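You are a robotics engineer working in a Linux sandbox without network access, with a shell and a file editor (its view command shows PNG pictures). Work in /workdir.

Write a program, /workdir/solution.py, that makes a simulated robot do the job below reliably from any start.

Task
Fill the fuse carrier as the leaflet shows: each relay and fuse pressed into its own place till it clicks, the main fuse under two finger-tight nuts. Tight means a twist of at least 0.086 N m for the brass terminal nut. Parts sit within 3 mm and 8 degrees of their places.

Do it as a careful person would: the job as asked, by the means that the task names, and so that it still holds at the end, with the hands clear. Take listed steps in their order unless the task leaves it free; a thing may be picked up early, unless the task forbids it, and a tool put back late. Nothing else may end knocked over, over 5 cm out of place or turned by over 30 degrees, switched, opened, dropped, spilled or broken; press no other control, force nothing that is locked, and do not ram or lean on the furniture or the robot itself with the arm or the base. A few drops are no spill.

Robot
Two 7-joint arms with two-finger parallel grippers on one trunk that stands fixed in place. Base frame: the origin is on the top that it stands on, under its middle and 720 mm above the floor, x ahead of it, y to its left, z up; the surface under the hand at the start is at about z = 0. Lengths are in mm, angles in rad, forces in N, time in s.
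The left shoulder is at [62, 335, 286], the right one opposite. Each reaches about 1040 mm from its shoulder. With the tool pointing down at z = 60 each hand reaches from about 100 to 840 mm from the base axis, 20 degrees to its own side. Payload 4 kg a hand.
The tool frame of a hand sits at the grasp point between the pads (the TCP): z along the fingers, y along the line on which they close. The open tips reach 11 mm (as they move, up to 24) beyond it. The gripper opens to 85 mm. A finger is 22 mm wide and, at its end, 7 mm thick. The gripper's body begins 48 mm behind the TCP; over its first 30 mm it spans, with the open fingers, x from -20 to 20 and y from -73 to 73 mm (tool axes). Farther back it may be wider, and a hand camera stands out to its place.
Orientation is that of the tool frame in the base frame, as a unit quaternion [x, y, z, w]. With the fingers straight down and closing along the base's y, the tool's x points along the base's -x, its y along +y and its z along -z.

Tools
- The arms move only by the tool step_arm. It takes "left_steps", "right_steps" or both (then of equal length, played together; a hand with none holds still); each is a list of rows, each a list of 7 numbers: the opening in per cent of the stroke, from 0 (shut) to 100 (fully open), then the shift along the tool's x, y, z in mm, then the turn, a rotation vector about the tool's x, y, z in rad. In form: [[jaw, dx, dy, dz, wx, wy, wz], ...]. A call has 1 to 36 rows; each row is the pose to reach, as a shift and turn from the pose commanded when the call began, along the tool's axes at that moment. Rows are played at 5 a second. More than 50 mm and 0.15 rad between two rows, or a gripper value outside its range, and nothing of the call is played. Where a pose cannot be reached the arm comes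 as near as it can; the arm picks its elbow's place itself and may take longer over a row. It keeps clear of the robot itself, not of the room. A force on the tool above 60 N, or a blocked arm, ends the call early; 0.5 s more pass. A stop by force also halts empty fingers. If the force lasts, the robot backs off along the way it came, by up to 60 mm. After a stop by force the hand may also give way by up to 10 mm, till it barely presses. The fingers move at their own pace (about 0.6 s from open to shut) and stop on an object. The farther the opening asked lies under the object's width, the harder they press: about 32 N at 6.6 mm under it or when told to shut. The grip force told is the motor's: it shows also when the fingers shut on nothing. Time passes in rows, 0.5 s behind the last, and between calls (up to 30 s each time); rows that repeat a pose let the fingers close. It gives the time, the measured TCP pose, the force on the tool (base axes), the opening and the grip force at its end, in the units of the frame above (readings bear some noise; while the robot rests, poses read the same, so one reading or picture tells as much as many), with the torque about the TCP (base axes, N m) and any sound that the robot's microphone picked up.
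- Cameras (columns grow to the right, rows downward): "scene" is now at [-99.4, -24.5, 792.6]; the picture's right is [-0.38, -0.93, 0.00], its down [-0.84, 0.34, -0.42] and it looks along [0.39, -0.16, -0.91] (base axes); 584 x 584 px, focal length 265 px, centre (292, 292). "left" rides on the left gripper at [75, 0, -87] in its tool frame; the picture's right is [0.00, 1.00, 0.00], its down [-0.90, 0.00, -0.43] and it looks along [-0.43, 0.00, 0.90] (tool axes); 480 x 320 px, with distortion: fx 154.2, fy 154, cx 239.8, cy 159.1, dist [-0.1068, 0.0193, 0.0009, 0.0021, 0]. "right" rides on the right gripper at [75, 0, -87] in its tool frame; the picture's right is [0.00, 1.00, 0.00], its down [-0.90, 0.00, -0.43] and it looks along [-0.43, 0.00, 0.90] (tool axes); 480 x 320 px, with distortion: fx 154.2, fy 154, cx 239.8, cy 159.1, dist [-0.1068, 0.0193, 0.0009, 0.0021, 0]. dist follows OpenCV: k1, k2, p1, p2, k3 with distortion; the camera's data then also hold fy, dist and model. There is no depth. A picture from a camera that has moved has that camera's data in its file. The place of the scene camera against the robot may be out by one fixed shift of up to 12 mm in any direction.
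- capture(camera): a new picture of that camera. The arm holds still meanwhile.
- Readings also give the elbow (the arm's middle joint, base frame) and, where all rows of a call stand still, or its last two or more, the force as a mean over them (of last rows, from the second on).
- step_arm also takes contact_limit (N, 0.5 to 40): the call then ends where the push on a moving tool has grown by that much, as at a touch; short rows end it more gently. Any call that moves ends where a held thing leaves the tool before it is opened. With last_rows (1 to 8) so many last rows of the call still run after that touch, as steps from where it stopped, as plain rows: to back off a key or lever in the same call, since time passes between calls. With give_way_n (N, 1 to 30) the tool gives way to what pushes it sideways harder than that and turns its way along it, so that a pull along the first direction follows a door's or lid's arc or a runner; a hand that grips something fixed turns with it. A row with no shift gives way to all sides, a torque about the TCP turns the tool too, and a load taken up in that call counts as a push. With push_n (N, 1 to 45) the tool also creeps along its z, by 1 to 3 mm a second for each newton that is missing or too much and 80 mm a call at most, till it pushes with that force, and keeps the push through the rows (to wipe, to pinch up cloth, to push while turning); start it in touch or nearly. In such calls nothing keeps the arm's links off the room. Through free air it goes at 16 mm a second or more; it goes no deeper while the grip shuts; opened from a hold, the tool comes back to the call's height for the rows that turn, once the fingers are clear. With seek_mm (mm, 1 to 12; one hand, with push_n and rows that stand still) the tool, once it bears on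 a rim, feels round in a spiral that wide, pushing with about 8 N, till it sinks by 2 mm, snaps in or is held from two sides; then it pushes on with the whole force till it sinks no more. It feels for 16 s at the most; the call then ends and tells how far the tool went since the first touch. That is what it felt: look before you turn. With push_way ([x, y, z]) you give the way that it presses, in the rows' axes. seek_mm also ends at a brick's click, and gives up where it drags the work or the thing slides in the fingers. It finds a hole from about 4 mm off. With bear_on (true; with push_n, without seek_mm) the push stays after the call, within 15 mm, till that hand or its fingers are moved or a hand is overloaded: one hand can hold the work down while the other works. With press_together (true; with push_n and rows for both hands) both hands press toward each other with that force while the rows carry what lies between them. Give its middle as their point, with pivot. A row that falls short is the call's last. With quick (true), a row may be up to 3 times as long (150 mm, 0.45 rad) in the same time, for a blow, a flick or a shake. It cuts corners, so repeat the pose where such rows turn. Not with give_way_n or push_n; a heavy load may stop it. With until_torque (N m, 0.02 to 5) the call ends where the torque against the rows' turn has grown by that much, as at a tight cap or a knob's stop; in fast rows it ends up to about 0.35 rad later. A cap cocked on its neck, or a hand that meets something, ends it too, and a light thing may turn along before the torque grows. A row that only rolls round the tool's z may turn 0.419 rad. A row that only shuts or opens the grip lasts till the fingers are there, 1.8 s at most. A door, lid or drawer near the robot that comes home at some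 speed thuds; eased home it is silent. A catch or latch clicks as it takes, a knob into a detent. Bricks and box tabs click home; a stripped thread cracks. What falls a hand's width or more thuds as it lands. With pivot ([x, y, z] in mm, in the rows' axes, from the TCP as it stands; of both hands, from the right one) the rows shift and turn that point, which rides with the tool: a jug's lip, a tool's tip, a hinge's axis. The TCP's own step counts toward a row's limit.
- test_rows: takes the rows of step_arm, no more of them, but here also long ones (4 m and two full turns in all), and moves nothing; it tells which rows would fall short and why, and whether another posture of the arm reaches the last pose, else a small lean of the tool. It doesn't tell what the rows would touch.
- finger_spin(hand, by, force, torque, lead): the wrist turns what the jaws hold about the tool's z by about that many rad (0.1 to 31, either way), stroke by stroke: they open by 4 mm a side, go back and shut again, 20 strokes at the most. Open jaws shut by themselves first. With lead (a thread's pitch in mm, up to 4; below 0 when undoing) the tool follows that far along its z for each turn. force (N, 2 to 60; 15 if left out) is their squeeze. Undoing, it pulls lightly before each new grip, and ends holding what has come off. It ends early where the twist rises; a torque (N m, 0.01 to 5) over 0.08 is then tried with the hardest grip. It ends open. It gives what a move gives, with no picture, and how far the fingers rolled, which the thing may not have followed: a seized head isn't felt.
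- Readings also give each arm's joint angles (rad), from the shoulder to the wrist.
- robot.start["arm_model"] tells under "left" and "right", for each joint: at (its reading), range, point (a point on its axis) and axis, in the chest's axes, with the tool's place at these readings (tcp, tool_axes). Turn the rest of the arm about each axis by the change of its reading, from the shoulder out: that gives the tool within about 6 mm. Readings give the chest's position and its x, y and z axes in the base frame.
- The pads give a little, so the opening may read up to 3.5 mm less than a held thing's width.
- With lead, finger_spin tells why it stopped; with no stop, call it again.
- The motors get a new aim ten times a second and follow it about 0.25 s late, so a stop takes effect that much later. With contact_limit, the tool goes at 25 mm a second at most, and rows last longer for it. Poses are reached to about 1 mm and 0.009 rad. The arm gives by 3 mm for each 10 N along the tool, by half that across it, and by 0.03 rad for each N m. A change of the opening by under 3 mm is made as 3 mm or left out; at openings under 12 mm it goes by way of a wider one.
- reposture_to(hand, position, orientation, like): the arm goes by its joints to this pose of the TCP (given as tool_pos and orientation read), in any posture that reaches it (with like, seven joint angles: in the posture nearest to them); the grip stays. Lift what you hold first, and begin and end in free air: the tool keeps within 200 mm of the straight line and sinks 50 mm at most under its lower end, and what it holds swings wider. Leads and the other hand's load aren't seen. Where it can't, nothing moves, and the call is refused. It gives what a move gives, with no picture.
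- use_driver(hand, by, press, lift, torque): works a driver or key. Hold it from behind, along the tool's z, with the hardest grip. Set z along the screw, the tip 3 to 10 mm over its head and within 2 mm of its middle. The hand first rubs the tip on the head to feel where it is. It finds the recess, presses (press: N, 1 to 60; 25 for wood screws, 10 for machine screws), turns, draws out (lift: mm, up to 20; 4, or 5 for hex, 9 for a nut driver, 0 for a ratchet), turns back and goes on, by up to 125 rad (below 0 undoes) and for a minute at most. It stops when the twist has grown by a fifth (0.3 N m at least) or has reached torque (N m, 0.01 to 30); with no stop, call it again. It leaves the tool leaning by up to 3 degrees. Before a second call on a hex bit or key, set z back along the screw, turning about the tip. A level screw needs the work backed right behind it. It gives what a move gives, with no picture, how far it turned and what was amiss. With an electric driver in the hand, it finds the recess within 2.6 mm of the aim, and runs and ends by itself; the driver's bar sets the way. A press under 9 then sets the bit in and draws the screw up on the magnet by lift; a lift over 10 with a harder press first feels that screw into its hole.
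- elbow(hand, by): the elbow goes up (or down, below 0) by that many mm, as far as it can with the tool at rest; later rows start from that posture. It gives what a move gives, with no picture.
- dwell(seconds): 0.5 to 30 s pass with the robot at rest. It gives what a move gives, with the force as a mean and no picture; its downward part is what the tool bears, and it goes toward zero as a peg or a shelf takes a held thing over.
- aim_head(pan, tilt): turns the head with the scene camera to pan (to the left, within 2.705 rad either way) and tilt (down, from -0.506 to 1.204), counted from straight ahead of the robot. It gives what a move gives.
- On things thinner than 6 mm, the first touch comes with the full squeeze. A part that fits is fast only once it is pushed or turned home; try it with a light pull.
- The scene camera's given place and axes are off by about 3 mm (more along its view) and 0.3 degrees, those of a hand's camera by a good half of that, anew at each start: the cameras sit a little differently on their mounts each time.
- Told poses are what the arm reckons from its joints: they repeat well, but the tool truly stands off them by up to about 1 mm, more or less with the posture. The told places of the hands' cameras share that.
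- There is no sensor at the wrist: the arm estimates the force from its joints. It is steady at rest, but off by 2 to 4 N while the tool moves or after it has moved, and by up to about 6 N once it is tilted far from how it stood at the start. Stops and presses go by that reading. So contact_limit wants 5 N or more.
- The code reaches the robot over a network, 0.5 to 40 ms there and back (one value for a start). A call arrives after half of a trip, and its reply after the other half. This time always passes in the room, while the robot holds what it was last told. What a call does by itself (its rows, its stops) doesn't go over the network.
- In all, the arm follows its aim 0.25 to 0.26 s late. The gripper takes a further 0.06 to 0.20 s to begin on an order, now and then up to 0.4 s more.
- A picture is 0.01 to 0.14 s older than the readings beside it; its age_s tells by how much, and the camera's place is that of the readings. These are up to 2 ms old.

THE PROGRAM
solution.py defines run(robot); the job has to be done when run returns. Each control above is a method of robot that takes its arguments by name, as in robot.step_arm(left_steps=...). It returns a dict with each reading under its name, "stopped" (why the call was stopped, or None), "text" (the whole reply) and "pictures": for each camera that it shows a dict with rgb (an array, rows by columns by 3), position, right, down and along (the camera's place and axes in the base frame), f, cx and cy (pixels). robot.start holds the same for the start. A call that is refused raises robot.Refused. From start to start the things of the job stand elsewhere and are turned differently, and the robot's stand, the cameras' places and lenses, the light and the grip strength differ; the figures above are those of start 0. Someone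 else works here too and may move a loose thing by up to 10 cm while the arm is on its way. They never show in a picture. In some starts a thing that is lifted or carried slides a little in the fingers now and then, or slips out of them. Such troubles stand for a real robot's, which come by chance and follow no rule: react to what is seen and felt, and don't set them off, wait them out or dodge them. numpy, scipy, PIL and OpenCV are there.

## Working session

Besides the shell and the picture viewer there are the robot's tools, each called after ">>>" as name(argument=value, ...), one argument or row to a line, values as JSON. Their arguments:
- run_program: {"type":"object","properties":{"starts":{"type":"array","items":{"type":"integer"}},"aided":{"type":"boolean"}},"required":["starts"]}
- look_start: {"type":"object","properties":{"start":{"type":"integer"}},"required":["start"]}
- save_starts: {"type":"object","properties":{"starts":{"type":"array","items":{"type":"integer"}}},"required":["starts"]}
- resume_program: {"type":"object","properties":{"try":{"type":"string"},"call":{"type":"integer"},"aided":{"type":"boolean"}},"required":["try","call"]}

Start 0 reads:
clock: 0.0
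left_tool_pos: [455.4, 62.2, 370.4]
left_orientation: [-0.001, 1.0, 0.0, 0.0]
left_wrist_force: [0.0, 0.0, 0.0]
left_torque: [0.0, 0.0, 0.0]
left_finger_gap: 85.2
left_grasp_force: 0.1
left_joint angles: [0.421, 0.415, -0.291, 1.145, 0.117, 1.595, 2.456]
left_elbow: [216.0, 266.0, 670.9]
right_tool_pos: [404.8, -363.1, 279.7]
right_orientation: [0.001, 1.0, 0.0, 0.001]
right_wrist_force: [0.0, 0.0, 0.0]
right_torque: [0.0, 0.0, 0.0]
right_finger_gap: 85.2
right_grasp_force: 0.1
right_joint angles: [1.969, -0.721, 1.356, 1.843, 0.703, 1.503, 2.403]
right_elbow: [175.1, -578.0, 605.9]
chest position: [-0.0, 0.0, 285.8]
chest axes: [[1.0, -0.0002, 0.0], [0.0002, 1.0, 0.0], [0.0, 0.0, 1.0]]
head pan, tilt: [-0.384, 1.14]
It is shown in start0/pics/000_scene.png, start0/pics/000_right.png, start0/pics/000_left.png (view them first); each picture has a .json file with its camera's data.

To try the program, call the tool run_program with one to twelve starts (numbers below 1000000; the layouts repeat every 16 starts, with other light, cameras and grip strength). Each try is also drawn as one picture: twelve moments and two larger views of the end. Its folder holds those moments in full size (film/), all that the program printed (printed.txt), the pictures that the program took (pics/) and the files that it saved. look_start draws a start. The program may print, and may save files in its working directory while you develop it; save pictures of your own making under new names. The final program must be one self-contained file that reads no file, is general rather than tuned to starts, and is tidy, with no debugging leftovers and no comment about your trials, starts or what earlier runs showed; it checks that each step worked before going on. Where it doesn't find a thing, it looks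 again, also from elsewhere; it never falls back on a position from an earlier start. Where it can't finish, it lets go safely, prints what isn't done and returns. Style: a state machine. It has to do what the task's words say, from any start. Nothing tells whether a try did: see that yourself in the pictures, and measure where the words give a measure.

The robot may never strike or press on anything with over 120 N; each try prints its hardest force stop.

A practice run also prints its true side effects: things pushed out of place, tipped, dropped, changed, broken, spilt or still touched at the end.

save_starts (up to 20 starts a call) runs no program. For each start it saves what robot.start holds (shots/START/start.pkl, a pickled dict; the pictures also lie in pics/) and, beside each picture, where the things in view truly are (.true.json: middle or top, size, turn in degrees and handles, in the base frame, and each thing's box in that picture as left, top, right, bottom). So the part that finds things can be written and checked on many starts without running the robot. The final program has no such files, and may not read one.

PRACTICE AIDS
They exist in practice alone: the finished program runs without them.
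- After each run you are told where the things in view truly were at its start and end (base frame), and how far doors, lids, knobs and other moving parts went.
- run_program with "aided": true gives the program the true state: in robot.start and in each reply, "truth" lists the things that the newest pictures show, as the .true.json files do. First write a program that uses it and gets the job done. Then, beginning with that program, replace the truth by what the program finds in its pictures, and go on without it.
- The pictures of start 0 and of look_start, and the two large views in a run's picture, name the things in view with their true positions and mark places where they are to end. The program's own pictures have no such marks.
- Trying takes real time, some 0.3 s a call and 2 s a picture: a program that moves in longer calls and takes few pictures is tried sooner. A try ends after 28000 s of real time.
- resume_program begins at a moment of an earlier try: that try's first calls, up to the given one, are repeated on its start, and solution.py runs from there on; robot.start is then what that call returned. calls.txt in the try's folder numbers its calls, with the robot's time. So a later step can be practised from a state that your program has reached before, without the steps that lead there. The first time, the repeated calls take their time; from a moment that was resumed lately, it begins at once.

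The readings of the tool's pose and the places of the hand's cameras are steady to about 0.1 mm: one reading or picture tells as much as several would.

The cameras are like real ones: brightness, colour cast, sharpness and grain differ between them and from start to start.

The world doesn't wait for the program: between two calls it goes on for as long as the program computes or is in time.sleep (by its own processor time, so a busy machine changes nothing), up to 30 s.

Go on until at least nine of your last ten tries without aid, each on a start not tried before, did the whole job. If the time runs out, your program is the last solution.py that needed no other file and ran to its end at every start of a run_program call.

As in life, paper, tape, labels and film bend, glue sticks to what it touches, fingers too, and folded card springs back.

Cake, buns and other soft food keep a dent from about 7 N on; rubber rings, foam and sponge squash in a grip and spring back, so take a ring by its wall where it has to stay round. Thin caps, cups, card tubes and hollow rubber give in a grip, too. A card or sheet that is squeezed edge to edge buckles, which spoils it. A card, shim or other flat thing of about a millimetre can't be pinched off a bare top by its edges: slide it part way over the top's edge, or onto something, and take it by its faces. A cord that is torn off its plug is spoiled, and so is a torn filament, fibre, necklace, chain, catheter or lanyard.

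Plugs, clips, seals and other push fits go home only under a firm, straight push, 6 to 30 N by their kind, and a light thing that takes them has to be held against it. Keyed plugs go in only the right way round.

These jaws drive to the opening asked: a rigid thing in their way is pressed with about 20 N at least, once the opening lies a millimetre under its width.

```bash
cd /workdir; ls -laR . | head -50; cat start0/pics/*.json; nproc; free -g; python3 -V
```

```text
.:
total 16
drwxr-xr-x  4 agent agent 4096 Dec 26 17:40 .
drwxr-xr-x 22 root  root  4096 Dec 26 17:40 ..
drwxr-xr-x  2 agent agent 4096 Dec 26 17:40 pics
drwxr-xr-x  3 agent agent 4096 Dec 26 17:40 start0

./pics:
total 8
drwxr-xr-x 2 agent agent 4096 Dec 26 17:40 .
drwxr-xr-x 4 agent agent 4096 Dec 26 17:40 ..

./start0:
total 12
drwxr-xr-x 3 agent agent 4096 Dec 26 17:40 .
drwxr-xr-x 4 agent agent 4096 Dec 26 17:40 ..
drwxr-xr-x 2 agent agent 4096 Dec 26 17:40 pics

./start0/pics:
total 948
drwxr-xr-x 2 agent agent   4096 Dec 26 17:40 .
drwxr-xr-x 3 agent agent   4096 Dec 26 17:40 ..
-rw-r--r-- 1 agent agent    264 Jan  1  1970 000_left.json
-rw-r--r-- 1 agent agent 207394 Jan  1  1970 000_left.png
-rw-r--r-- 1 agent agent    269 Jan  1  1970 000_right.json
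-rw-r--r-- 1 agent agent 229000 Jan  1  1970 000_right.png
-rw-r--r-- 1 agent agent    195 Jan  1  1970 000_scene.json
-rw-r--r-- 1 agent agent 509596 Jan  1  1970 000_scene.png
{"position": [380.3, 62.1, 457.8], "right": [-0.0022, 1.0, 0.0], "down": [0.9026, 0.002, 0.4305], "along": [0.4306, 0.001, -0.9026], "f": 154.2, "cx": 239.8, "cy": 159.1, "fy": 154.0, "dist": [-0.1068, 0.0193, 0.0009, 0.0021, 0], "model": "radial", "age_s": 0.129}{"position": [330.0, -362.7, 367.1], "right": [0.001, 1.0, 0.0005], "down": [0.9024, -0.0011, 0.4309], "along": [0.4309, 0.0001, -0.9024], "f": 154.2, "cx": 239.8, "cy": 159.1, "fy": 154.0, "dist": [-0.1068, 0.0193, 0.0009, 0.0021, 0], "model": "radial", "age_s": 0.11}{"position": [-99.4, -24.5, 792.6], "right": [-0.3755, -0.9268, 0.0], "down": [-0.842, 0.3411, -0.4178], "along": [0.3873, -0.1569, -0.9085], "f": 265.0, "cx": 292.0, "cy": 292.0, "age_s": 0.112}2
               total        used        free      shared  buff/cache   available
Mem:               3           0           3           0           0           3
Swap:              0           0           0
Python 3.13.15
```

View /workdir/start0/pics/000_scene.png

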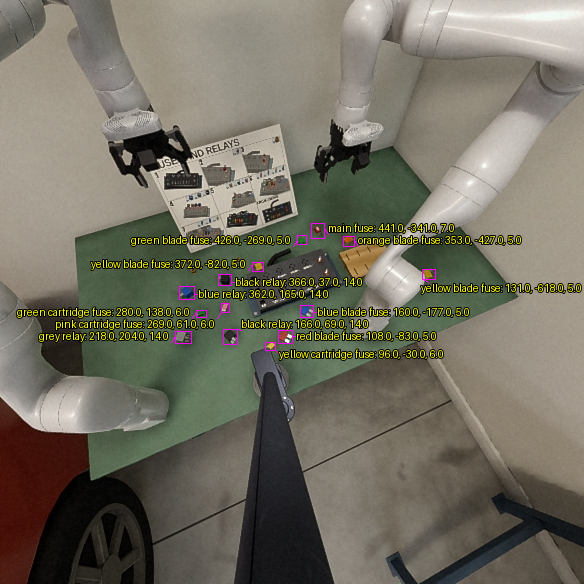

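View /workdir/start0/pics/000_right.png

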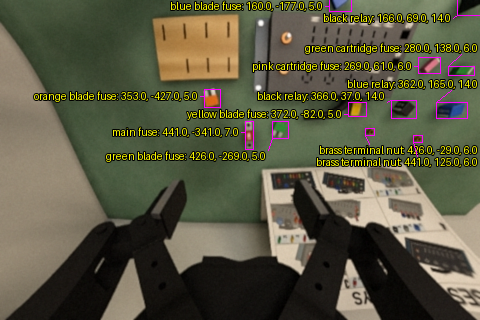

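View /workdir/start0/pics/000_left.png

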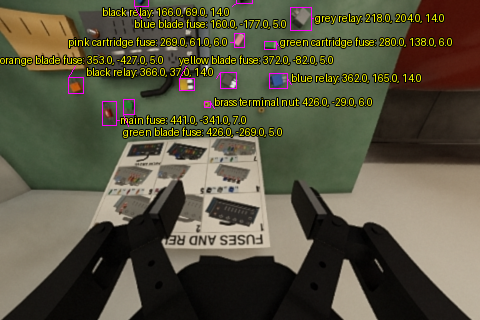

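>>> save_starts(
  starts=[0,1,2,3,4,5,6,7,8,9,10,11,12,13,14,15],
)

```text
shots/0: start.pkl, pics/000_scene.true.json, pics/000_right.true.json, pics/000_left.true.json
shots/1: start.pkl, pics/000_scene.true.json, pics/000_right.true.json, pics/000_left.true.json
shots/2: start.pkl, pics/000_scene.true.json, pics/000_right.true.json, pics/000_left.true.json
shots/3: start.pkl, pics/000_scene.true.json, pics/000_right.true.json, pics/000_left.true.json
shots/4: start.pkl, pics/000_scene.true.json, pics/000_right.true.json, pics/000_left.true.json
shots/5: start.pkl, pics/000_scene.true.json, pics/000_right.true.json, pics/000_left.true.json
shots/6: start.pkl, pics/000_scene.true.json, pics/000_right.true.json, pics/000_left.true.json
shots/7: start.pkl, pics/000_scene.true.json, pics/000_right.true.json, pics/000_left.true.json
shots/8: start.pkl, pics/000_scene.true.json, pics/000_right.true.json, pics/000_left.true.json
shots/9: start.pkl, pics/000_scene.true.json, pics/000_right.true.json, pics/000_left.true.json
shots/10: start.pkl, pics/000_scene.true.json, pics/000_right.true.json, pics/000_left.true.json
shots/11: start.pkl, pics/000_scene.true.json, pics/000_right.true.json, pics/000_left.true.json
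shots/12: start.pkl, pics/000_scene.true.json, pics/000_right.true.json, pics/000_left.true.json
shots/13: start.pkl, pics/000_scene.true.json, pics/000_right.true.json, pics/000_left.true.json
shots/14: start.pkl, pics/000_scene.true.json, pics/000_right.true.json, pics/000_left.true.json
shots/15: start.pkl, pics/000_scene.true.json, pics/000_right.true.json, pics/000_left.true.json
```

>>> look_start(
  start=1,
)

```text
clock: 0.0
left_tool_pos: [426.6, 337.3, 319.9]
left_orientation: [-0.001, 1.0, 0.0, 0.001]
left_wrist_force: [0.0, 0.0, 0.0]
left_torque: [0.0, 0.0, 0.0]
left_finger_gap: 85.2
left_grasp_force: 0.0
left_joint angles: [-0.991, 0.559, -1.552, 1.632, 0.56, 1.506, 2.545]
left_elbow: [169.0, 518.1, 645.9]
right_tool_pos: [373.8, -40.0, 348.5]
right_orientation: [0.0, 1.0, 0.0, 0.0]
right_wrist_force: [0.0, 0.0, 0.0]
right_torque: [0.0, 0.0, 0.0]
right_finger_gap: 85.2
right_grasp_force: 0.0
right_joint angles: [0.731, 0.278, -0.016, 1.398, 0.003, 1.468, 2.395]
right_elbow: [149.1, -257.2, 691.1]
chest position: [-0.2, -0.2, 285.9]
chest axes: [[1.0, -0.0002, 0.0], [0.0002, 1.0, 0.0], [0.0, 0.0, 1.0]]
head pan, tilt: [0.223, 1.201]
pictures: runs/002_start1/pics/000_scene.png, runs/002_start1/pics/000_right.png, runs/002_start1/pics/000_left.png
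```

```bash
cd /workdir; cat shots/0/pics/000_scene.true.json; echo; ls -R shots/0; python3 -c "
import pickle
s=pickle.load(open('shots/0/start.pkl','rb'))
for k,v in s.items():
    if k=='pictures':
        for c,p in v.items(): print(c,{a:(b if a!='rgb' else b.shape) for a,b in p.items()})
    else: print(k,repr(v))
"; pip list 2>/dev/null
```

```text
{"time_s": 0.0, "things": [{"name": "main fuse", "centre": [441.0, -341.0, 7.0], "size": [19.0, 69.0, 13.0], "yaw": 94.0, "tilt": 0, "foot_top_z": [0.0, 13.0], "box": [311, 223, 324, 238]}, {"name": "brass terminal nut", "centre": [426.0, -29.0, 6.0], "size": [17.0, 17.0, 11.0], "yaw": 173.0, "tilt": 0, "foot_top_z": [0.0, 11.0]}, {"name": "brass terminal nut", "centre": [441.0, 125.0, 6.0], "size": [17.0, 17.0, 11.0], "yaw": -128.0, "tilt": 0, "foot_top_z": [0.0, 11.0]}, {"name": "black relay", "centre": [366.0, 37.0, 14.0], "size": [28.0, 28.0, 37.0], "yaw": 63.0, "tilt": 90, "foot_top_z": [0.0, 28.0], "box": [218, 274, 231, 285]}, {"name": "grey relay", "centre": [218.0, 204.0, 14.0], "size": [28.0, 28.0, 37.0], "yaw": -123.0, "tilt": 90, "foot_top_z": [0.0, 28.0], "box": [175, 331, 191, 343]}, {"name": "black relay", "centre": [166.0, 69.0, 14.0], "size": [28.0, 28.0, 37.0], "yaw": -154.0, "tilt": 90, "foot_top_z": [0.0, 28.0], "box": [223, 329, 237, 344]}, {"name": "blue relay", "centre": [362.0, 165.0, 14.0], "size": [28.0, 28.0, 37.0], "yaw": 109.0, "tilt": 90, "foot_top_z": [0.0, 28.0], "box": [179, 286, 194, 299]}, {"name": "pink cartridge fuse", "centre": [269.0, 61.0, 6.0], "size": [14.0, 12.0, 27.0], "yaw": -125.0, "tilt": 90, "foot_top_z": [0.0, 12.0], "box": [221, 303, 229, 312]}, {"name": "green cartridge fuse", "centre": [280.0, 138.0, 6.0], "size": [14.0, 12.0, 27.0], "yaw": 177.0, "tilt": 90, "foot_top_z":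 [0.0, 12.0], "box": [196, 310, 206, 317]}, {"name": "yellow cartridge fuse", "centre": [96.0, -30.0, 6.0], "size": [14.0, 12.0, 27.0], "yaw": -159.0, "tilt": 90, "foot_top_z": [0.0, 12.0], "box": [265, 342, 275, 350]}, {"name": "yellow blade fuse", "centre": [372.0, -82.0, 5.0], "size": [9.0, 29.0, 34.0], "yaw": -89.0, "tilt": 90, "foot_top_z": [0.0, 9.0], "box": [252, 262, 263, 271]}, {"name": "red blade fuse", "centre": [108.0, -83.0, 5.0], "size": [9.0, 29.0, 34.0], "yaw": 40.0, "tilt": 90, "foot_top_z": [0.0, 9.0], "box": [278, 330, 292, 343]}, {"name": "orange blade fuse", "centre": [353.0, -427.0, 5.0], "size": [9.0, 29.0, 34.0], "yaw": 11.0, "tilt": 90, "foot_top_z": [0.0, 9.0], "box": [343, 236, 354, 246]}, {"name": "yellow blade fuse", "centre": [131.0, -618.0, 5.0], "size": [9.0, 29.0, 34.0], "yaw": -96.0, "tilt": 90, "foot_top_z": [0.0, 9.0], "box": [422, 269, 435, 279]}, {"name": "blue blade fuse", "centre": [160.0, -177.0, 5.0], "size": [9.0, 29.0, 34.0], "yaw": -143.0, "tilt": 90, "foot_top_z": [0.0, 9.0], "box": [300, 305, 313, 317]}, {"name": "green blade fuse", "centre": [426.0, -269.0, 5.0], "size": [9.0, 29.0, 34.0], "yaw": -16.0, "tilt": 90, "foot_top_z": [0.0, 9.0], "box": [297, 235, 306, 244]}]}
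shots/0:
pics
start.pkl

shots/0/pics:
000_left.json
000_left.png
000_left.true.json
000_right.json
000_right.png
000_right.true.json
000_scene.json
000_scene.png
000_scene.true.json
stopped None
text 'clock: 0.0\nleft_tool_pos: [455.4, 62.2, 370.4]\nleft_orientation: [-0.001, 1.0, 0.0, 0.0]\nleft_wrist_force: [0.0, 0.0, 0.0]\nleft_torque: [0.0, 0.0, 0.0]\nleft_finger_gap: 85.2\nleft_grasp_force: 0.1\nleft_joint angles: [0.421, 0.415, -0.291, 1.145, 0.117, 1.595, 2.456]\nleft_elbow: [216.0, 266.0, 670.9]\nright_tool_pos: [404.8, -363.1, 279.7]\nright_orientation: [0.001, 1.0, 0.0, 0.001]\nright_wrist_force: [0.0, 0.0, 0.0]\nright_torque: [0.0, 0.0, 0.0]\nright_finger_gap: 85.2\nright_grasp_force: 0.1\nright_joint angles: [1.969, -0.721, 1.356, 1.843, 0.703, 1.503, 2.403]\nright_elbow: [175.1, -578.0, 605.9]\nchest position: [-0.0, 0.0, 285.8]\nchest axes: [[1.0, -0.0002, 0.0], [0.0002, 1.0, 0.0], [0.0, 0.0, 1.0]]\nhead pan, tilt: [-0.384, 1.14]'
clock 0.0
left_tool_pos [455.4, 62.2, 370.4]
left_orientation [-0.001, 1.0, 0.0, 0.0]
left_wrist_force [0.0, 0.0, 0.0]
left_torque [0.0, 0.0, 0.0]
left_finger_gap 85.2
left_grasp_force 0.1
left_joint angles [0.421, 0.415, -0.291, 1.145, 0.117, 1.595, 2.456]
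left_elbow [216.0, 266.0, 670.9]
right_tool_pos [404.8, -363.1, 279.7]
right_orientation [0.001, 1.0, 0.0, 0.001]
right_wrist_force [0.0, 0.0, 0.0]
right_torque [0.0, 0.0, 0.0]
right_finger_gap 85.2
right_grasp_force 0.1
right_joint angles [1.969, -0.721, 1.356, 1.843, 0.703, 1.503, 2.403]
right_elbow [175.1, -578.0, 605.9]
chest position [-0.0, 0.0, 285.8]
chest axes [[1.0, -0.0002, 0.0], [0.0002, 1.0, 0.0], [0.0, 0.0, 1.0]]
head pan, tilt [-0.384, 1.14]
scene {'position': array([-99.4, -24.5, 792.6]), 'right': array([-0.3755, -0.9268,  0.    ]), 'down': array([-0.842 ,  0.3411, -0.4178]), 'along': array([ 0.3873, -0.1569, -0.9085]), 'f': 265.0, 'cx': 292.0, 'cy': 292.0, 'age_s': 0.112, 'rgb': (584, 584, 3)}
right {'position': array([ 330. , -362.7,  367.1]), 'right': array([1.e-03, 1.e+00, 5.e-04]), 'down': array([ 0.9024, -0.0011,  0.4309]), 'along': array([ 4.309e-01,  1.000e-04, -9.024e-01]), 'f': 154.2, 'cx': 239.8, 'cy': 159.1, 'fy': 154.0, 'dist': array([-0.1068,  0.0193,  0.0009,  0.0021,  0.    ]), 'model': 'radial', 'age_s': 0.11, 'rgb': (320, 480, 3)}
left {'position': array([380.3,  62.1, 457.8]), 'right': array([-0.0022,  1.    ,  0.    ]), 'down': array([0.9026, 0.002 , 0.4305]), 'along': array([ 0.4306,  0.001 , -0.9026]), 'f': 154.2, 'cx': 239.8, 'cy': 159.1, 'fy': 154.0, 'dist': array([-0.1068,  0.0193,  0.0009,  0.0021,  0.    ]), 'model': 'radial', 'age_s': 0.129, 'rgb': (320, 480, 3)}
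arm_model {'left': {'at': [0.41993, 0.41626, -0.2913, 1.14529, 0.11624, 1.59471, 2.45515], 'range': [[-3.05433, 3.05433], [-2.19911, 2.19911], [-3.05433, 3.05433], [0.03491, 2.53073], [-3.05433, 3.05433], [-2.04204, 2.04204], [-3.05433, 3.05433]], 'point': [[60.0, 330.0, -128.3], [62.2, 334.9, 0.0], [142.5, 306.0, 192.5], [216.1, 266.5, 385.6], [373.5, 129.8, 391.5], [455.4, 62.7, 394.1], [455.4, 62.4, 226.7]], 'axis': [[0.0, 0.0, -1.0], [0.4078, 0.9131, 0.0], [0.3692, -0.1649, 0.9146], [0.6304, 0.7675, -0.1161], [0.7743, -0.6323, 0.0248], [0.6325, 0.7746, -0.0001], [0.0006, -0.0006, -1.0]], 'slides': [False, False, False, False, False, False, False], 'tcp': [455.5, 62.3, 84.6], 'tool_axes': [[-1.0, -0.0017, -0.0006], [-0.0017, 1.0, -0.0006], [0.0006, -0.0006, -1.0]]}, 'right': {'at': [1.96821, -0.72117, 1.35612, 1.84307, 0.70389, 1.50325, 2.40384], 'range': [[-3.05433, 3.05433], [-2.19911, 2.19911], [-3.05433, 3.05433], [0.03491, 2.53073], [-3.05433, 3.05433], [-2.04204, 2.04204], [-3.05433, 3.05433]], 'point': [[60.0, -330.0, -128.3], [65.0, -327.9, 0.0], [124.6, -453.5, 158.0], [175.3, -577.8, 320.2], [326.3, -434.4, 310.4], [404.5, -363.3, 303.4], [404.6, -363.1, 135.9]], 'axis': [[0.0, 0.0, 1.0], [-0.9221, -0.387, 0.0], [-0.2555, 0.6088, -0.7511], [-0.4804, 0.5942, 0.6451], [-0.7394, -0.67, 0.0665], [-0.6715, 0.741, -0.0008], [-0.0013, 0.0, 1.0]], 'slides': [False, False, False, False, False, False, False], 'tcp': [404.8, -363.1, -6.1], 'tool_axes': [[-1.0, 0.0016, -0.0013], [0.0016, 1.0, 0.0], [0.0013, 0.0, -1.0]]}}
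```

View /workdir/runs/002_start1/pics/000_scene.png

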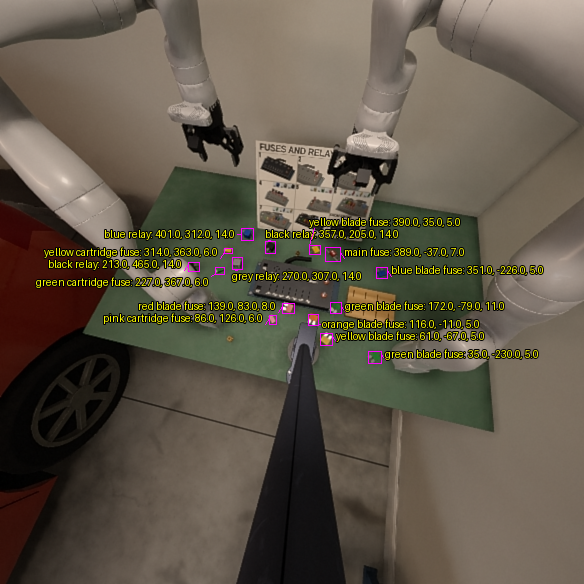

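```bash
cd /workdir; python3 -c "
import json
for s in range(16):
    d={}
    for c in ['scene','left','right']:
        for t in json.load(open(f'shots/{s}/pics/000_{c}.true.json'))['things']:
            d[(t['name'],tuple(t['centre']))]=t
    print('--- start',s,len(d))
    for t in d.values():
        print('  ',{k:v for k,v in t.items() if k not in('box',)}.values())
" | sed 's/dict_values//' | cut -c1-120 | head -130
```

```text
--- start 0 16
   (['main fuse', [441.0, -341.0, 7.0], [19.0, 69.0, 13.0], 94.0, 0, [0.0, 13.0]])
   (['brass terminal nut', [426.0, -29.0, 6.0], [17.0, 17.0, 11.0], 173.0, 0, [0.0, 11.0]])
   (['brass terminal nut', [441.0, 125.0, 6.0], [17.0, 17.0, 11.0], -128.0, 0, [0.0, 11.0]])
   (['black relay', [366.0, 37.0, 14.0], [28.0, 28.0, 37.0], 63.0, 90, [0.0, 28.0]])
   (['grey relay', [218.0, 204.0, 14.0], [28.0, 28.0, 37.0], -123.0, 90, [0.0, 28.0]])
   (['black relay', [166.0, 69.0, 14.0], [28.0, 28.0, 37.0], -154.0, 90, [0.0, 28.0]])
   (['blue relay', [362.0, 165.0, 14.0], [28.0, 28.0, 37.0], 109.0, 90, [0.0, 28.0]])
   (['pink cartridge fuse', [269.0, 61.0, 6.0], [14.0, 12.0, 27.0], -125.0, 90, [0.0, 12.0]])
   (['green cartridge fuse', [280.0, 138.0, 6.0], [14.0, 12.0, 27.0], 177.0, 90, [0.0, 12.0]])
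   (['yellow cartridge fuse', [96.0, -30.0, 6.0], [14.0, 12.0, 27.0], -159.0, 90, [0.0, 12.0]])
   (['yellow blade fuse', [372.0, -82.0, 5.0], [9.0, 29.0, 34.0], -89.0, 90, [0.0, 9.0]])
   (['red blade fuse', [108.0, -83.0, 5.0], [9.0, 29.0, 34.0], 40.0, 90, [0.0, 9.0]])
   (['orange blade fuse', [353.0, -427.0, 5.0], [9.0, 29.0, 34.0], 11.0, 90, [0.0, 9.0]])
   (['yellow blade fuse', [131.0, -618.0, 5.0], [9.0, 29.0, 34.0], -96.0, 90, [0.0, 9.0]])
   (['blue blade fuse', [160.0, -177.0, 5.0], [9.0, 29.0, 34.0], -143.0, 90, [0.0, 9.0]])
   (['green blade fuse', [426.0, -269.0, 5.0], [9.0, 29.0, 34.0], -16.0, 90, [0.0, 9.0]])
--- start 1 16
   (['main fuse', [389.0, -37.0, 7.0], [19.0, 69.0, 13.0], 142.0, 0, [0.0, 13.0]])
   (['brass terminal nut', [364.0, 96.0, 6.0], [17.0, 17.0, 11.0], -164.0, 0, [0.0, 11.0]])
   (['black relay', [357.0, 205.0, 14.0], [28.0, 28.0, 37.0], 163.0, 90, [0.0, 28.0]])
   (['grey relay', [270.0, 307.0, 14.0], [28.0, 28.0, 37.0], 4.0, 90, [0.0, 28.0]])
   (['black relay', [213.0, 465.0, 14.0], [28.0, 28.0, 37.0], -53.0, 90, [0.0, 28.0]])
   (['blue relay', [401.0, 312.0, 14.0], [28.0, 28.0, 37.0], 78.0, 90, [0.0, 28.0]])
   (['pink cartridge fuse', [86.0, 126.0, 6.0], [14.0, 12.0, 27.0], 132.0, 90, [0.0, 12.0]])
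   (['green cartridge fuse', [227.0, 367.0, 6.0], [14.0, 12.0, 27.0], -143.0, 90, [0.0, 12.0]])
   (['yellow cartridge fuse', [314.0, 363.0, 6.0], [14.0, 12.0, 27.0], -177.0, 90, [0.0, 12.0]])
   (['green blade fuse', [35.0, -230.0, 5.0], [9.0, 29.0, 34.0], 130.0, 90, [0.0, 9.0]])
   (['yellow blade fuse', [390.0, 35.0, 5.0], [9.0, 29.0, 34.0], 128.0, 90, [0.0, 9.0]])
   (['red blade fuse', [139.0, 83.0, 8.0], [9.0, 29.0, 34.0], 169.0, 90, [0.0, 15.0]])
   (['orange blade fuse', [116.0, -11.0, 5.0], [9.0, 29.0, 34.0], -10.0, 90, [0.0, 9.0]])
   (['yellow blade fuse', [61.0, -67.0, 5.0], [9.0, 29.0, 34.0], -25.0, 90, [0.0, 9.0]])
   (['blue blade fuse', [351.0, -226.0, 5.0], [9.0, 29.0, 34.0], 31.0, 90, [0.0, 9.0]])
   (['green blade fuse', [172.0, -79.0, 11.0], [9.0, 29.0, 34.0], -74.0, 90, [6.0, 15.0]])
--- start 2 16
   (['main fuse', [373.0, -285.0, 7.0], [19.0, 69.0, 13.0], -52.0, 0, [0.0, 13.0]])
   (['brass terminal nut', [180.0, 35.0, 6.0], [17.0, 17.0, 11.0], 63.0, 0, [0.0, 11.0]])
   (['brass terminal nut', [389.0, 37.0, 6.0], [17.0, 17.0, 11.0], -2.0, 0, [0.0, 11.0]])
   (['black relay', [221.0, 221.0, 14.0], [28.0, 28.0, 37.0], -37.0, 90, [0.0, 28.0]])
   (['grey relay', [88.0, 45.0, 14.0], [28.0, 28.0, 37.0], 70.0, 90, [0.0, 28.0]])
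   (['black relay', [233.0, 126.0, 14.0], [28.0, 28.0, 37.0], -159.0, 90, [0.0, 28.0]])
   (['blue relay', [448.0, -58.0, 14.0], [28.0, 28.0, 37.0], -66.0, 90, [0.0, 28.0]])
   (['pink cartridge fuse', [38.0, 106.0, 6.0], [14.0, 12.0, 27.0], -90.0, 90, [0.0, 12.0]])
   (['green cartridge fuse', [146.0, 2.0, 6.0], [14.0, 12.0, 27.0], -177.0, 90, [0.0, 12.0]])
   (['yellow cartridge fuse', [532.0, 117.0, 6.0], [14.0, 12.0, 27.0], -43.0, 90, [0.0, 12.0]])
   (['green blade fuse', [171.0, -90.0, 5.0], [9.0, 29.0, 34.0], -129.0, 90, [0.0, 9.0]])
   (['yellow blade fuse', [453.0, -172.0, 5.0], [9.0, 29.0, 34.0], -6.0, 90, [0.0, 9.0]])
   (['red blade fuse', [21.0, -181.0, 5.0], [9.0, 29.0, 34.0], -66.0, 90, [0.0, 9.0]])
   (['orange blade fuse', [372.0, -138.0, 5.0], [9.0, 29.0, 34.0], 117.0, 90, [0.0, 9.0]])
   (['yellow blade fuse', [135.0, -206.0, 5.0], [9.0, 29.0, 34.0], -129.0, 90, [0.0, 9.0]])
   (['blue blade fuse', [266.0, -474.0, 5.0], [9.0, 29.0, 34.0], -90.0, 90, [0.0, 9.0]])
--- start 3 16
   (['main fuse', [412.0, 28.0, 7.0], [19.0, 69.0, 13.0], -144.0, 0, [0.0, 13.0]])
   (['brass terminal nut', [275.0, 323.0, 6.0], [17.0, 17.0, 11.0], 141.0, 0, [0.0, 11.0]])
   (['brass terminal nut', [199.0, 420.0, 6.0], [17.0, 17.0, 11.0], -133.0, 0, [0.0, 11.0]])
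   (['black relay', [403.0, 227.0, 14.0], [28.0, 28.0, 37.0], -138.0, 90, [0.0, 28.0]])
   (['grey relay', [465.0, 374.0, 14.0], [28.0, 28.0, 37.0], -140.0, 90, [0.0, 28.0]])
   (['black relay', [353.0, 428.0, 14.0], [28.0, 28.0, 37.0], 123.0, 90, [0.0, 28.0]])
   (['blue relay', [466.0, 445.0, 14.0], [28.0, 28.0, 37.0], -50.0, 90, [0.0, 28.0]])
   (['pink cartridge fuse', [181.0, 317.0, 6.0], [14.0, 12.0, 27.0], 69.0, 90, [0.0, 12.0]])
   (['green cartridge fuse', [152.0, 377.0, 6.0], [14.0, 12.0, 27.0], 36.0, 90, [0.0, 12.0]])
   (['yellow cartridge fuse', [170.0, 212.0, 6.0], [14.0, 12.0, 27.0], -35.0, 90, [0.0, 12.0]])
   (['green blade fuse', [128.0, -30.0, 5.0], [9.0, 29.0, 34.0], 168.0, 90, [0.0, 9.0]])
   (['yellow blade fuse', [223.0, -278.0, 5.0], [9.0, 29.0, 34.0], 104.0, 90, [0.0, 9.0]])
   (['red blade fuse', [154.0, 67.0, 5.0], [9.0, 29.0, 34.0], -115.0, 90, [0.0, 9.0]])
   (['orange blade fuse', [393.0, -44.0, 5.0], [9.0, 29.0, 34.0], 76.0, 90, [0.0, 9.0]])
   (['yellow blade fuse', [91.0, -169.0, 5.0], [9.0, 29.0, 34.0], 164.0, 90, [0.0, 9.0]])
   (['blue blade fuse', [396.0, -107.0, 5.0], [9.0, 29.0, 34.0], 167.0, 90, [0.0, 9.0]])
--- start 4 16
   (['main fuse', [36.0, -626.0, 7.0], [19.0, 69.0, 13.0], -54.0, 0, [0.0, 13.0]])
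   (['brass terminal nut', [389.0, 41.0, 6.0], [17.0, 17.0, 11.0], 98.0, 0, [0.0, 11.0]])
   (['brass terminal nut', [392.0, -184.0, 6.0], [17.0, 17.0, 11.0], -5.0, 0, [0.0, 11.0]])
   (['black relay', [77.0, 49.0, 14.0], [28.0, 28.0, 37.0], -142.0, 90, [0.0, 28.0]])
   (['grey relay', [304.0, -53.0, 14.0], [28.0, 28.0, 37.0], -145.0, 90, [0.0, 28.0]])
   (['black relay', [316.0, 66.0, 14.0], [28.0, 28.0, 37.0], -89.0, 90, [0.0, 28.0]])
   (['blue relay', [204.0, -15.0, 14.0], [28.0, 28.0, 37.0], -13.0, 90, [0.0, 28.0]])
   (['pink cartridge fuse', [100.0, -157.0, 6.0], [14.0, 12.0, 27.0], 176.0, 90, [0.0, 12.0]])
   (['green cartridge fuse', [48.0, -248.0, 6.0], [14.0, 12.0, 27.0], -56.0, 90, [0.0, 12.0]])
   (['yellow cartridge fuse', [386.0, -136.0, 6.0], [14.0, 12.0, 27.0], -158.0, 90, [0.0, 12.0]])
   (['green blade fuse', [146.0, -651.0, 5.0], [9.0, 29.0, 34.0], 92.0, 90, [0.0, 9.0]])
   (['red blade fuse', [414.0, -498.0, 5.0], [9.0, 29.0, 34.0], -48.0, 90, [0.0, 9.0]])
   (['orange blade fuse', [339.0, -686.0, 5.0], [9.0, 29.0, 34.0], 111.0, 90, [0.0, 9.0]])
   (['yellow blade fuse', [367.0, -430.0, 5.0], [9.0, 29.0, 34.0], 24.0, 90, [0.0, 9.0]])
   (['blue blade fuse', [156.0, -254.0, 5.0], [9.0, 29.0, 34.0], 124.0, 90, [0.0, 9.0]])
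   (['green blade fuse', [188.0, -312.0, 8.0], [9.0, 29.0, 34.0], 165.0, 90, [0.0, 15.0]])
--- start 5 16
   (['main fuse', [385.0, -556.0, 7.0], [19.0, 69.0, 13.0], -130.0, 0, [0.0, 13.0]])
   (['brass terminal nut', [331.0, 55.0, 6.0], [17.0, 17.0, 11.0], 136.0, 0, [0.0, 11.0]])
   (['brass terminal nut', [94.0, -126.0, 6.0], [17.0, 17.0, 11.0], 11.0, 0, [0.0, 11.0]])
   (['black relay', [391.0, 169.0, 14.0], [28.0, 28.0, 37.0], 43.0, 90, [0.0, 28.0]])
   (['grey relay', [363.0, -155.0, 14.0], [28.0, 28.0, 37.0], 107.0, 90, [0.0, 28.0]])
   (['black relay', [80.0, 97.0, 14.0], [28.0, 28.0, 37.0], 38.0, 90, [0.0, 28.0]])
   (['blue relay', [266.0, 87.0, 14.0], [28.0, 28.0, 37.0], -79.0, 90, [0.0, 28.0]])
   (['pink cartridge fuse', [255.0, -43.0, 6.0], [14.0, 12.0, 27.0], -30.0, 90, [0.0, 12.0]])
   (['green cartridge fuse', [158.0, -135.0, 6.0], [14.0, 12.0, 27.0], -38.0, 90, [0.0, 12.0]])
   (['yellow cartridge fuse', [346.0, -8.0, 6.0], [14.0, 12.0, 27.0], 162.0, 90, [0.0, 12.0]])
   (['green blade fuse', [101.0, -550.0, 5.0], [9.0, 29.0, 34.0], 102.0, 90, [0.0, 9.0]])
   (['yellow blade fuse', [197.0, -430.0, 9.0], [9.0, 29.0, 34.0], -155.0, 107, [0.0, 19.0]])
   (['red blade fuse', [422.0, -178.0, 5.0], [9.0, 29.0, 34.0], -57.0, 90, [0.0, 9.0]])
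   (['orange blade fuse', [426.0, -382.0, 5.0], [9.0, 29.0, 34.0], -79.0, 90, [0.0, 9.0]])
   (['yellow blade fuse', [120.0, -431.0, 5.0], [9.0, 29.0, 34.0], -160.0, 90, [0.0, 9.0]])
   (['blue blade fuse', [140.0, -613.0, 5.0], [9.0, 29.0, 34.0], 48.0, 90, [0.0, 9.0]])
--- start 6 16
   (['main fuse', [418.0, -213.0, 7.0], [19.0, 69.0, 13.0], 174.0, 0, [0.0, 13.0]])
   (['brass terminal nut', [317.0, 316.0, 6.0], [17.0, 17.0, 11.0], -163.0, 0, [0.0, 11.0]])
   (['black relay', [200.0, 198.0, 14.0], [28.0, 28.0, 37.0], 97.0, 90, [0.0, 28.0]])
   (['grey relay', [457.0, 7.0, 14.0], [28.0, 28.0, 37.0], -140.0, 90, [0.0, 28.0]])
   (['black relay', [133.0, 10.0, 14.0], [28.0, 28.0, 37.0], 170.0, 90, [0.0, 28.0]])
   (['blue relay', [292.0, 253.0, 14.0], [28.0, 28.0, 37.0], 72.0, 90, [0.0, 28.0]])
   (['pink cartridge fuse', [350.0, 178.0, 6.0], [14.0, 12.0, 27.0], -131.0, 90, [0.0, 12.0]])
   (['green cartridge fuse', [153.0, 57.0, 6.0], [14.0, 12.0, 27.0], -87.0, 90, [0.0, 12.0]])
   (['yellow cartridge fuse', [185.0, -90.0, 6.0], [14.0, 12.0, 27.0], -171.0, 90, [0.0, 12.0]])
   (['green blade fuse', [433.0, -338.0, 5.0], [9.0, 29.0, 34.0], 168.0, 90, [0.0, 9.0]])
   (['yellow blade fuse', [414.0, -423.0, 5.0], [9.0, 29.0, 34.0], 2.0, 90, [0.0, 9.0]])
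   (['red blade fuse', [367.0, -155.0, 5.0], [9.0, 29.0, 34.0], -113.0, 90, [0.0, 9.0]])
   (['orange blade fuse', [270.0, -238.0, 6.0], [9.0, 29.0, 34.0], -90.0, 95, [0.0, 12.0]])
   (['yellow blade fuse', [351.0, -227.0, 10.0], [9.0, 29.0, 34.0], -37.0, 109, [0.0, 20.0]])
   (['blue blade fuse', [13.0, -219.0, 5.0], [9.0, 29.0, 34.0], -148.0, 90, [0.0, 9.0]])
   (['green blade fuse', [137.0, -97.0, 5.0], [9.0, 29.0, 34.0], -103.0, 90, [0.0, 9.0]])
--- start 7 15
   (['main fuse', [97.0, -636.0, 7.0], [19.0, 69.0, 13.0], -154.0, 0, [0.0, 13.0]])
   (['black relay', [248.0, -5.0, 14.0], [28.0, 28.0, 37.0], 133.0, 90, [0.0, 28.0]])
   (['grey relay', [356.0, -14.0, 14.0], [28.0, 28.0, 37.0], -82.0, 90, [0.0, 28.0]])
   (['black relay', [45.0, -133.0, 14.0], [28.0, 28.0, 37.0], 144.0, 90, [0.0, 28.0]])
   (['blue relay', [287.0, 65.0, 14.0], [28.0, 28.0, 37.0], 28.0, 90, [0.0, 28.0]])
   (['pink cartridge fuse', [400.0, 51.0, 6.0], [14.0, 12.0, 27.0], -20.0, 90, [0.0, 12.0]])
   (['green cartridge fuse', [158.0, -4.0, 6.0], [14.0, 12.0, 27.0], -106.0, 90, [0.0, 12.0]])
   (['yellow cartridge fuse', [133.0, 113.0, 6.0], [14.0, 12.0, 27.0], -75.0, 90, [0.0, 12.0]])
   (['green blade fuse', [394.0, -419.0, 5.0], [9.0, 29.0, 34.0], -132.0, 90, [0.0, 9.0]])
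   (['yellow blade fuse', [384.0, -296.0, 5.0], [9.0, 29.0, 34.0], -50.0, 90, [0.0, 9.0]])
```

```bash
cd /workdir; mkdir -p tmp; python3 -c "
from PIL import Image
W=Image.new('RGB',(4*480,4*420))
for s in range(16):
    im=Image.open(f'shots/{s}/pics/000_scene.png').crop((50,80,530,500))
    W.paste(im,((s%4)*480,(s//4)*420))
W.save('tmp/all.png')
"; python3 -c "
import numpy,scipy,cv2,PIL;print(numpy.__version__,scipy.__version__,cv2.__version__,PIL.__version__)"; python3 -m pip list 2>/dev/null; which gcc g++ cc
```

```text
2.3.5 1.16.1 4.12.0 12.3.0which: no gcc in (/usr/local/sbin:/usr/local/bin:/usr/sbin:/usr/bin:/sbin:/bin)
which: no g++ in (/usr/local/sbin:/usr/local/bin:/usr/sbin:/usr/bin:/sbin:/bin)
which: no cc in (/usr/local/sbin:/usr/local/bin:/usr/sbin:/usr/bin:/sbin:/bin)
```

View /workdir/tmp/all.png

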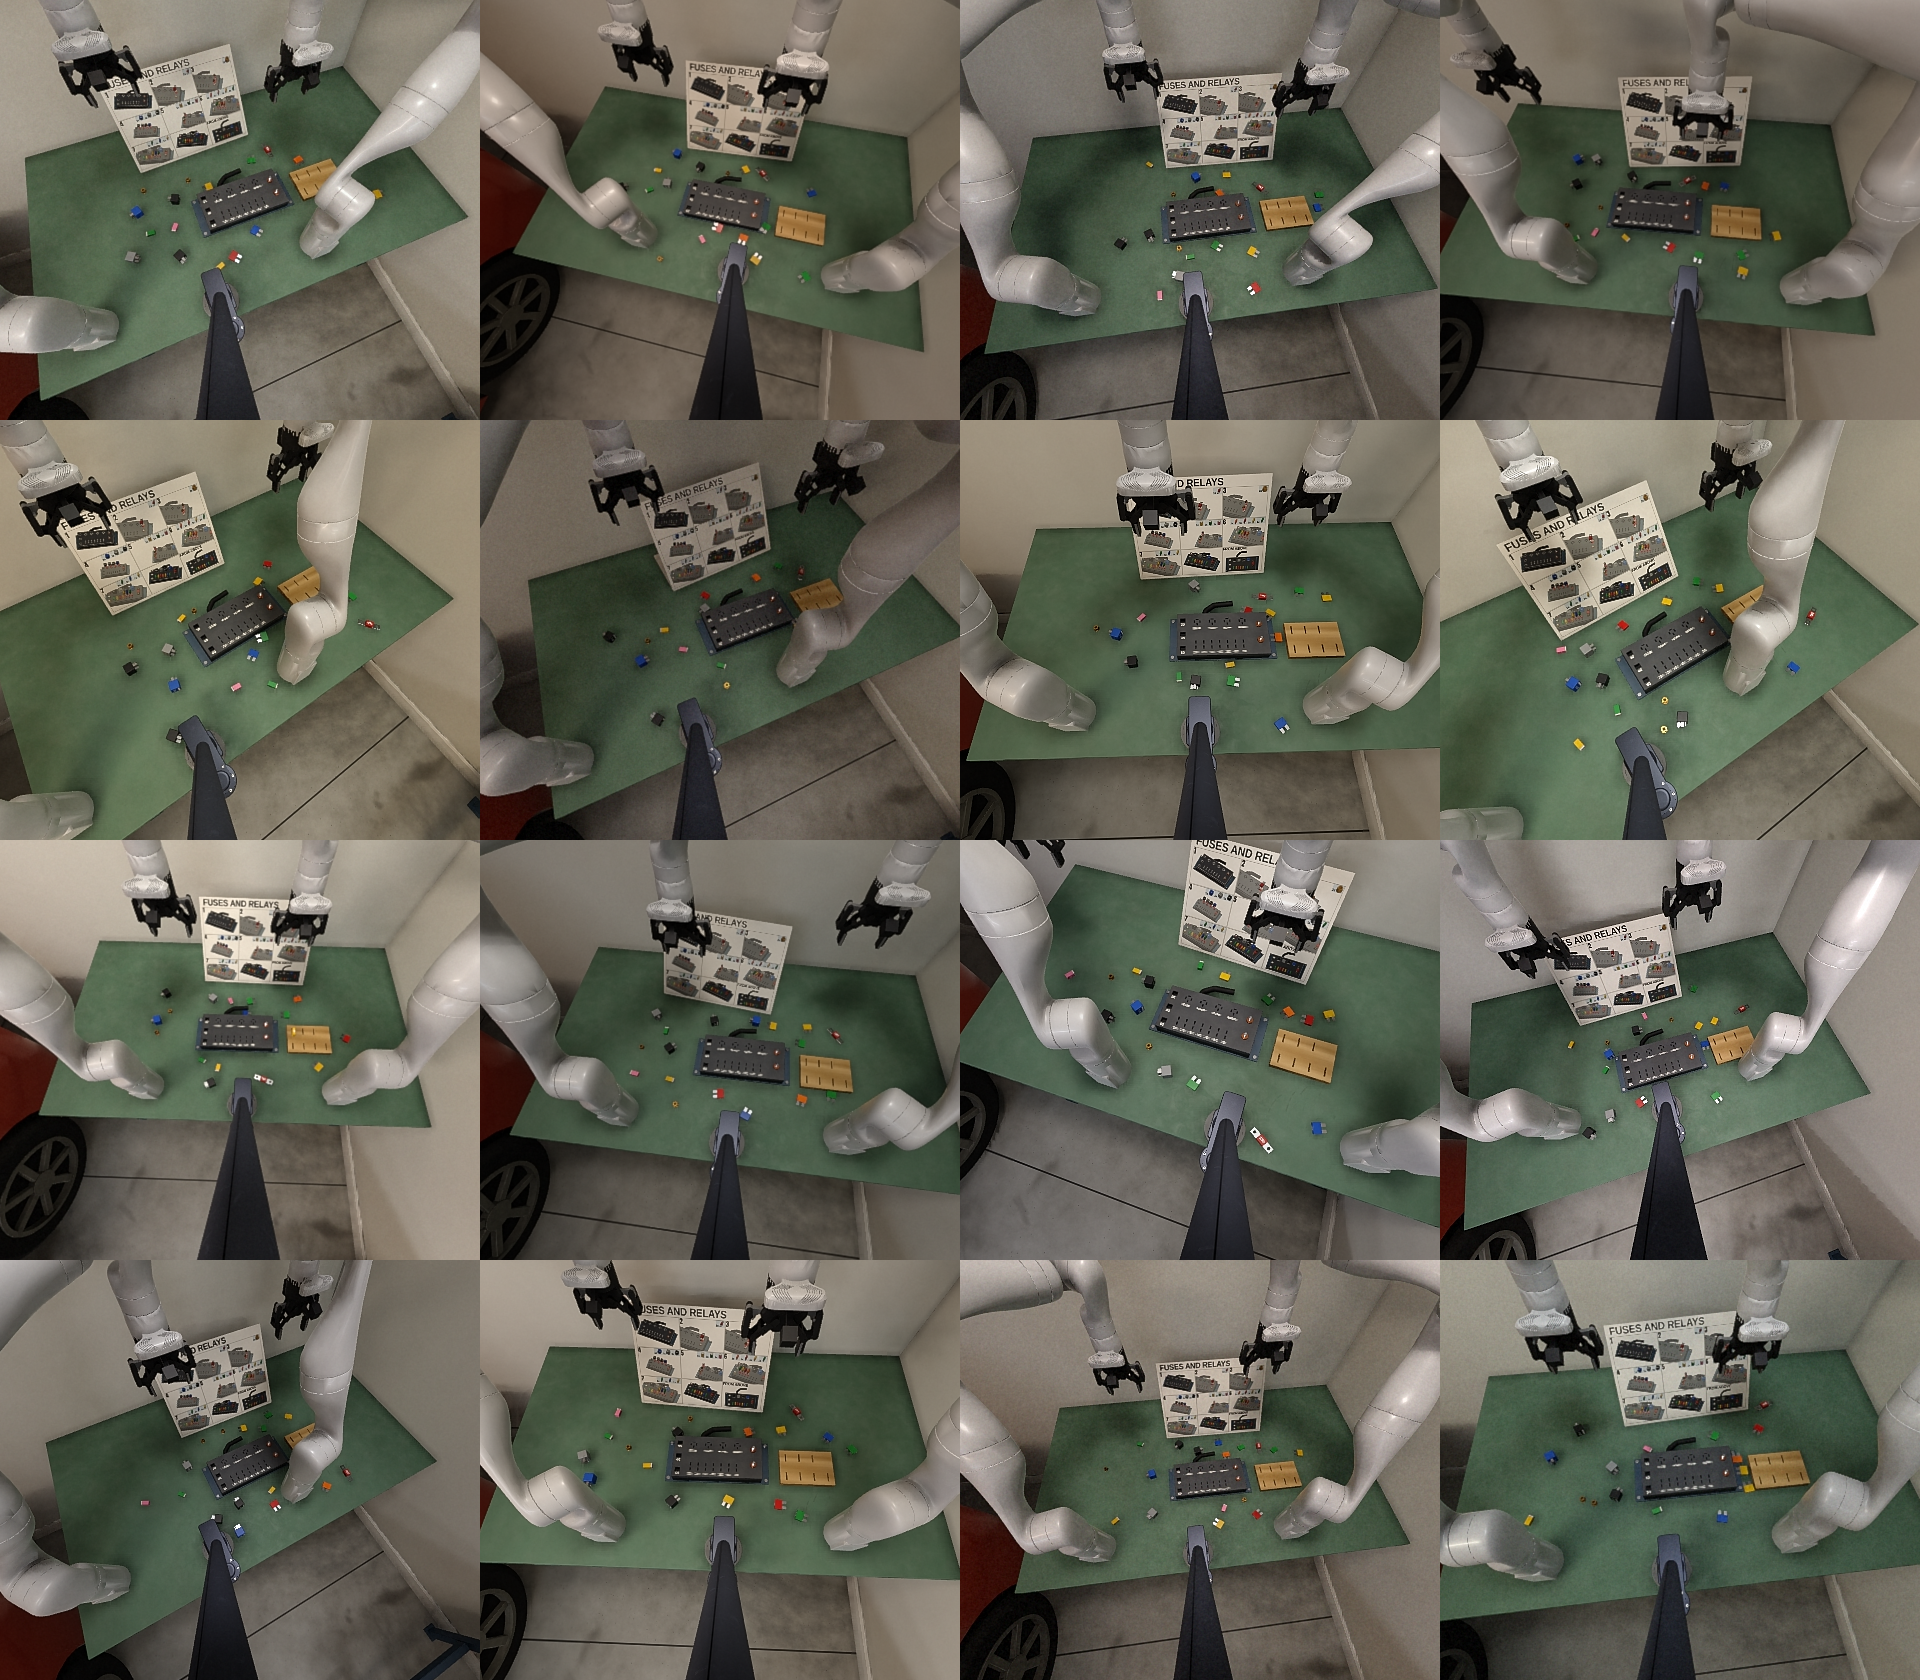

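```bash
cd /workdir; mkdir -p dev; cat > dev/base.py <<'EOF'
import numpy as np, cv2, math, time, pickle
from scipy.spatial.transform import Rotation as Rot

def unit(v):
    v=np.asarray(v,float); return v/np.linalg.norm(v)
def rv(v): return Rot.from_rotvec(np.asarray(v,float)).as_matrix()
DOWN=np.diag([-1.,1.,-1.])
CAM_T=np.array([75.,0,-87]); CAM_R=np.array([[0,1,0],[-0.9026,0,-0.4305],[-0.4305,0,0.9026]]).T
class Bot:
    def __init__(s,robot):
        s.r=robot; s.last=robot.start; s.jaw={'left':100,'right':100}; s.shots=[]
    def pose(s,h):
        return np.array(s.last[h+'_tool_pos'],float), Rot.from_quat(s.last[h+'_orientation']).as_matrix()
    def move(s,h,p,R=None,jaw=None,step=40,**kw):
        if jaw is not None: s.jaw[h]=jaw
        while True:
            p0,R0=s.pose(h)
            if R is None: R=R0
            d=R0.T@(np.array(p,float)-p0); w=Rot.from_matrix(R0.T@R).as_rotvec()
            n=max(1,int(math.ceil(max(np.linalg.norm(d)/step,np.linalg.norm(w)/0.13))))
            rows=[[s.jaw[h],*(d*k/n),*(w*k/n)] for k in range(1,min(n,36)+1)]
            s.last=s.r.step_arm(**{h+'_steps':[[float(x) for x in r] for r in rows]},**kw)
            if s.last['stopped']: print('STOP',s.last['stopped'])
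            if n<=36 or s.last['stopped']: break
        p1,R1=s.pose(h)
        print(h,'at',p1,'err',np.round(p1-p,1),round(float(np.linalg.norm(Rot.from_matrix(R1.T@R).as_rotvec())),3),'pics',list(s.last.get('pictures',{})))
        return s.last
    def cam_to(s,h,c,along,right):
        a=unit(along); r=unit(np.array(right)-a*np.dot(a,right)); d=np.cross(a,r)
        R=np.array([r,d,a]).T@CAM_R.T
        return s.move(h,np.array(c)-R@CAM_T,R)
    def snap(s,c):
        s.last=s.r.capture(camera=c); s.shots.append(s.last); return s.last['pictures'][c]
EOF
cat > dev/geo.py <<'EOF'
import numpy as np, cv2, json, pickle
def K(p): return np.array([[p['f'],0,p['cx']],[0,p.get('fy',p['f']),p['cy']],[0,0,1.]])
def RC(p): return np.array([p['right'],p['down'],p['along']],float)
def ray(p,u,v):
    n=cv2.undistortPointsIter(np.array([[[u,v]]],float),K(p),np.array(p.get('dist',[0]*5),float),None,None,(3,100,1e-9))[0,0]
    return RC(p).T@np.array([n[0],n[1],1])
def hit(p,u,v,z=0):
    r=ray(p,u,v); o=np.array(p['position']); return o+r*(z-o[2])/r[2]
def proj(p,X):
    X=np.asarray(X,float); c=(X-np.array(p['position']))@RC(p).T
    x=c[...,0]/c[...,2]; y=c[...,1]/c[...,2]
    k1,k2,p1,p2,k3=p.get('dist',[0]*5); r2=x*x+y*y; g=1+k1*r2+k2*r2*r2+k3*r2**3
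    xd=x*g+2*p1*x*y+p2*(r2+2*x*x); yd=y*g+p1*(r2+2*y*y)+2*p2*x*y
    return np.stack([p['f']*xd+p['cx'],p.get('fy',p['f'])*yd+p['cy']],-1)
def load(path):
    p=json.load(open(path[:-4]+'.json')); p['rgb']=cv2.imread(path)[:,:,::-1].copy(); return p
def ortho(p,o,ex,ey,w,h,res,interp=cv2.INTER_CUBIC):
    a,b=np.meshgrid(np.arange(w)*res,np.arange(h)*res)
    X=np.array(o,float)+a[...,None]*np.array(ex,float)+b[...,None]*np.array(ey,float)
    uv=proj(p,X).astype(np.float32)
    return cv2.remap(p['rgb'],uv[...,0],uv[...,1],interp)
def save(n,im): cv2.imwrite(n,im[:,:,::-1])
def tri(obs):
    A=np.zeros((3,3));b=np.zeros(3)
    for p,u,v in obs:
        r=ray(p,u,v); r/=np.linalg.norm(r); M=np.eye(3)-np.outer(r,r); A+=M; b+=M@np.array(p['position'])
    return np.linalg.solve(A,b)
EOF
cd dev; python3 -c "
from geo import *
s=load('../shots/0/pics/000_scene.png'); l=load('../shots/0/pics/000_left.png'); r=load('../shots/0/pics/000_right.png')
print(hit(s,192,250),hit(s,298,215))
print(tri([(s,278,125),(l,91,250)]),tri([(s,298,215),(l,126,139),(r,262,169)]))
print(hit(s,255,280,20),hit(s,325,252,20),hit(s,337,280,20),hit(s,258,308,20))
for u,v in [(75,237),(393,147),(517,297),(91,479)]: print(hit(s,u,v))
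"
```

```text
[523.97225168 106.08899146   0.        ] [ 528.41001276 -303.43125147    0.        ]
[ 712.17769588 -300.05021378  249.07560034] [ 524.25573568 -303.08086771   10.40509044]
[315.61798473 -61.79662461  20.        ] [ 327.9464387  -320.40369125   20.        ] [ 214.7049551  -310.86771878   20.        ] [218.86540178 -38.89336034  20.        ]
[739.25682831 487.86506352   0.        ]
[ 722.35531313 -836.77868159    0.        ]
[ -53.91162095 -835.25194232    0.        ]
[-48.05815001 493.72558439   0.        ]
```

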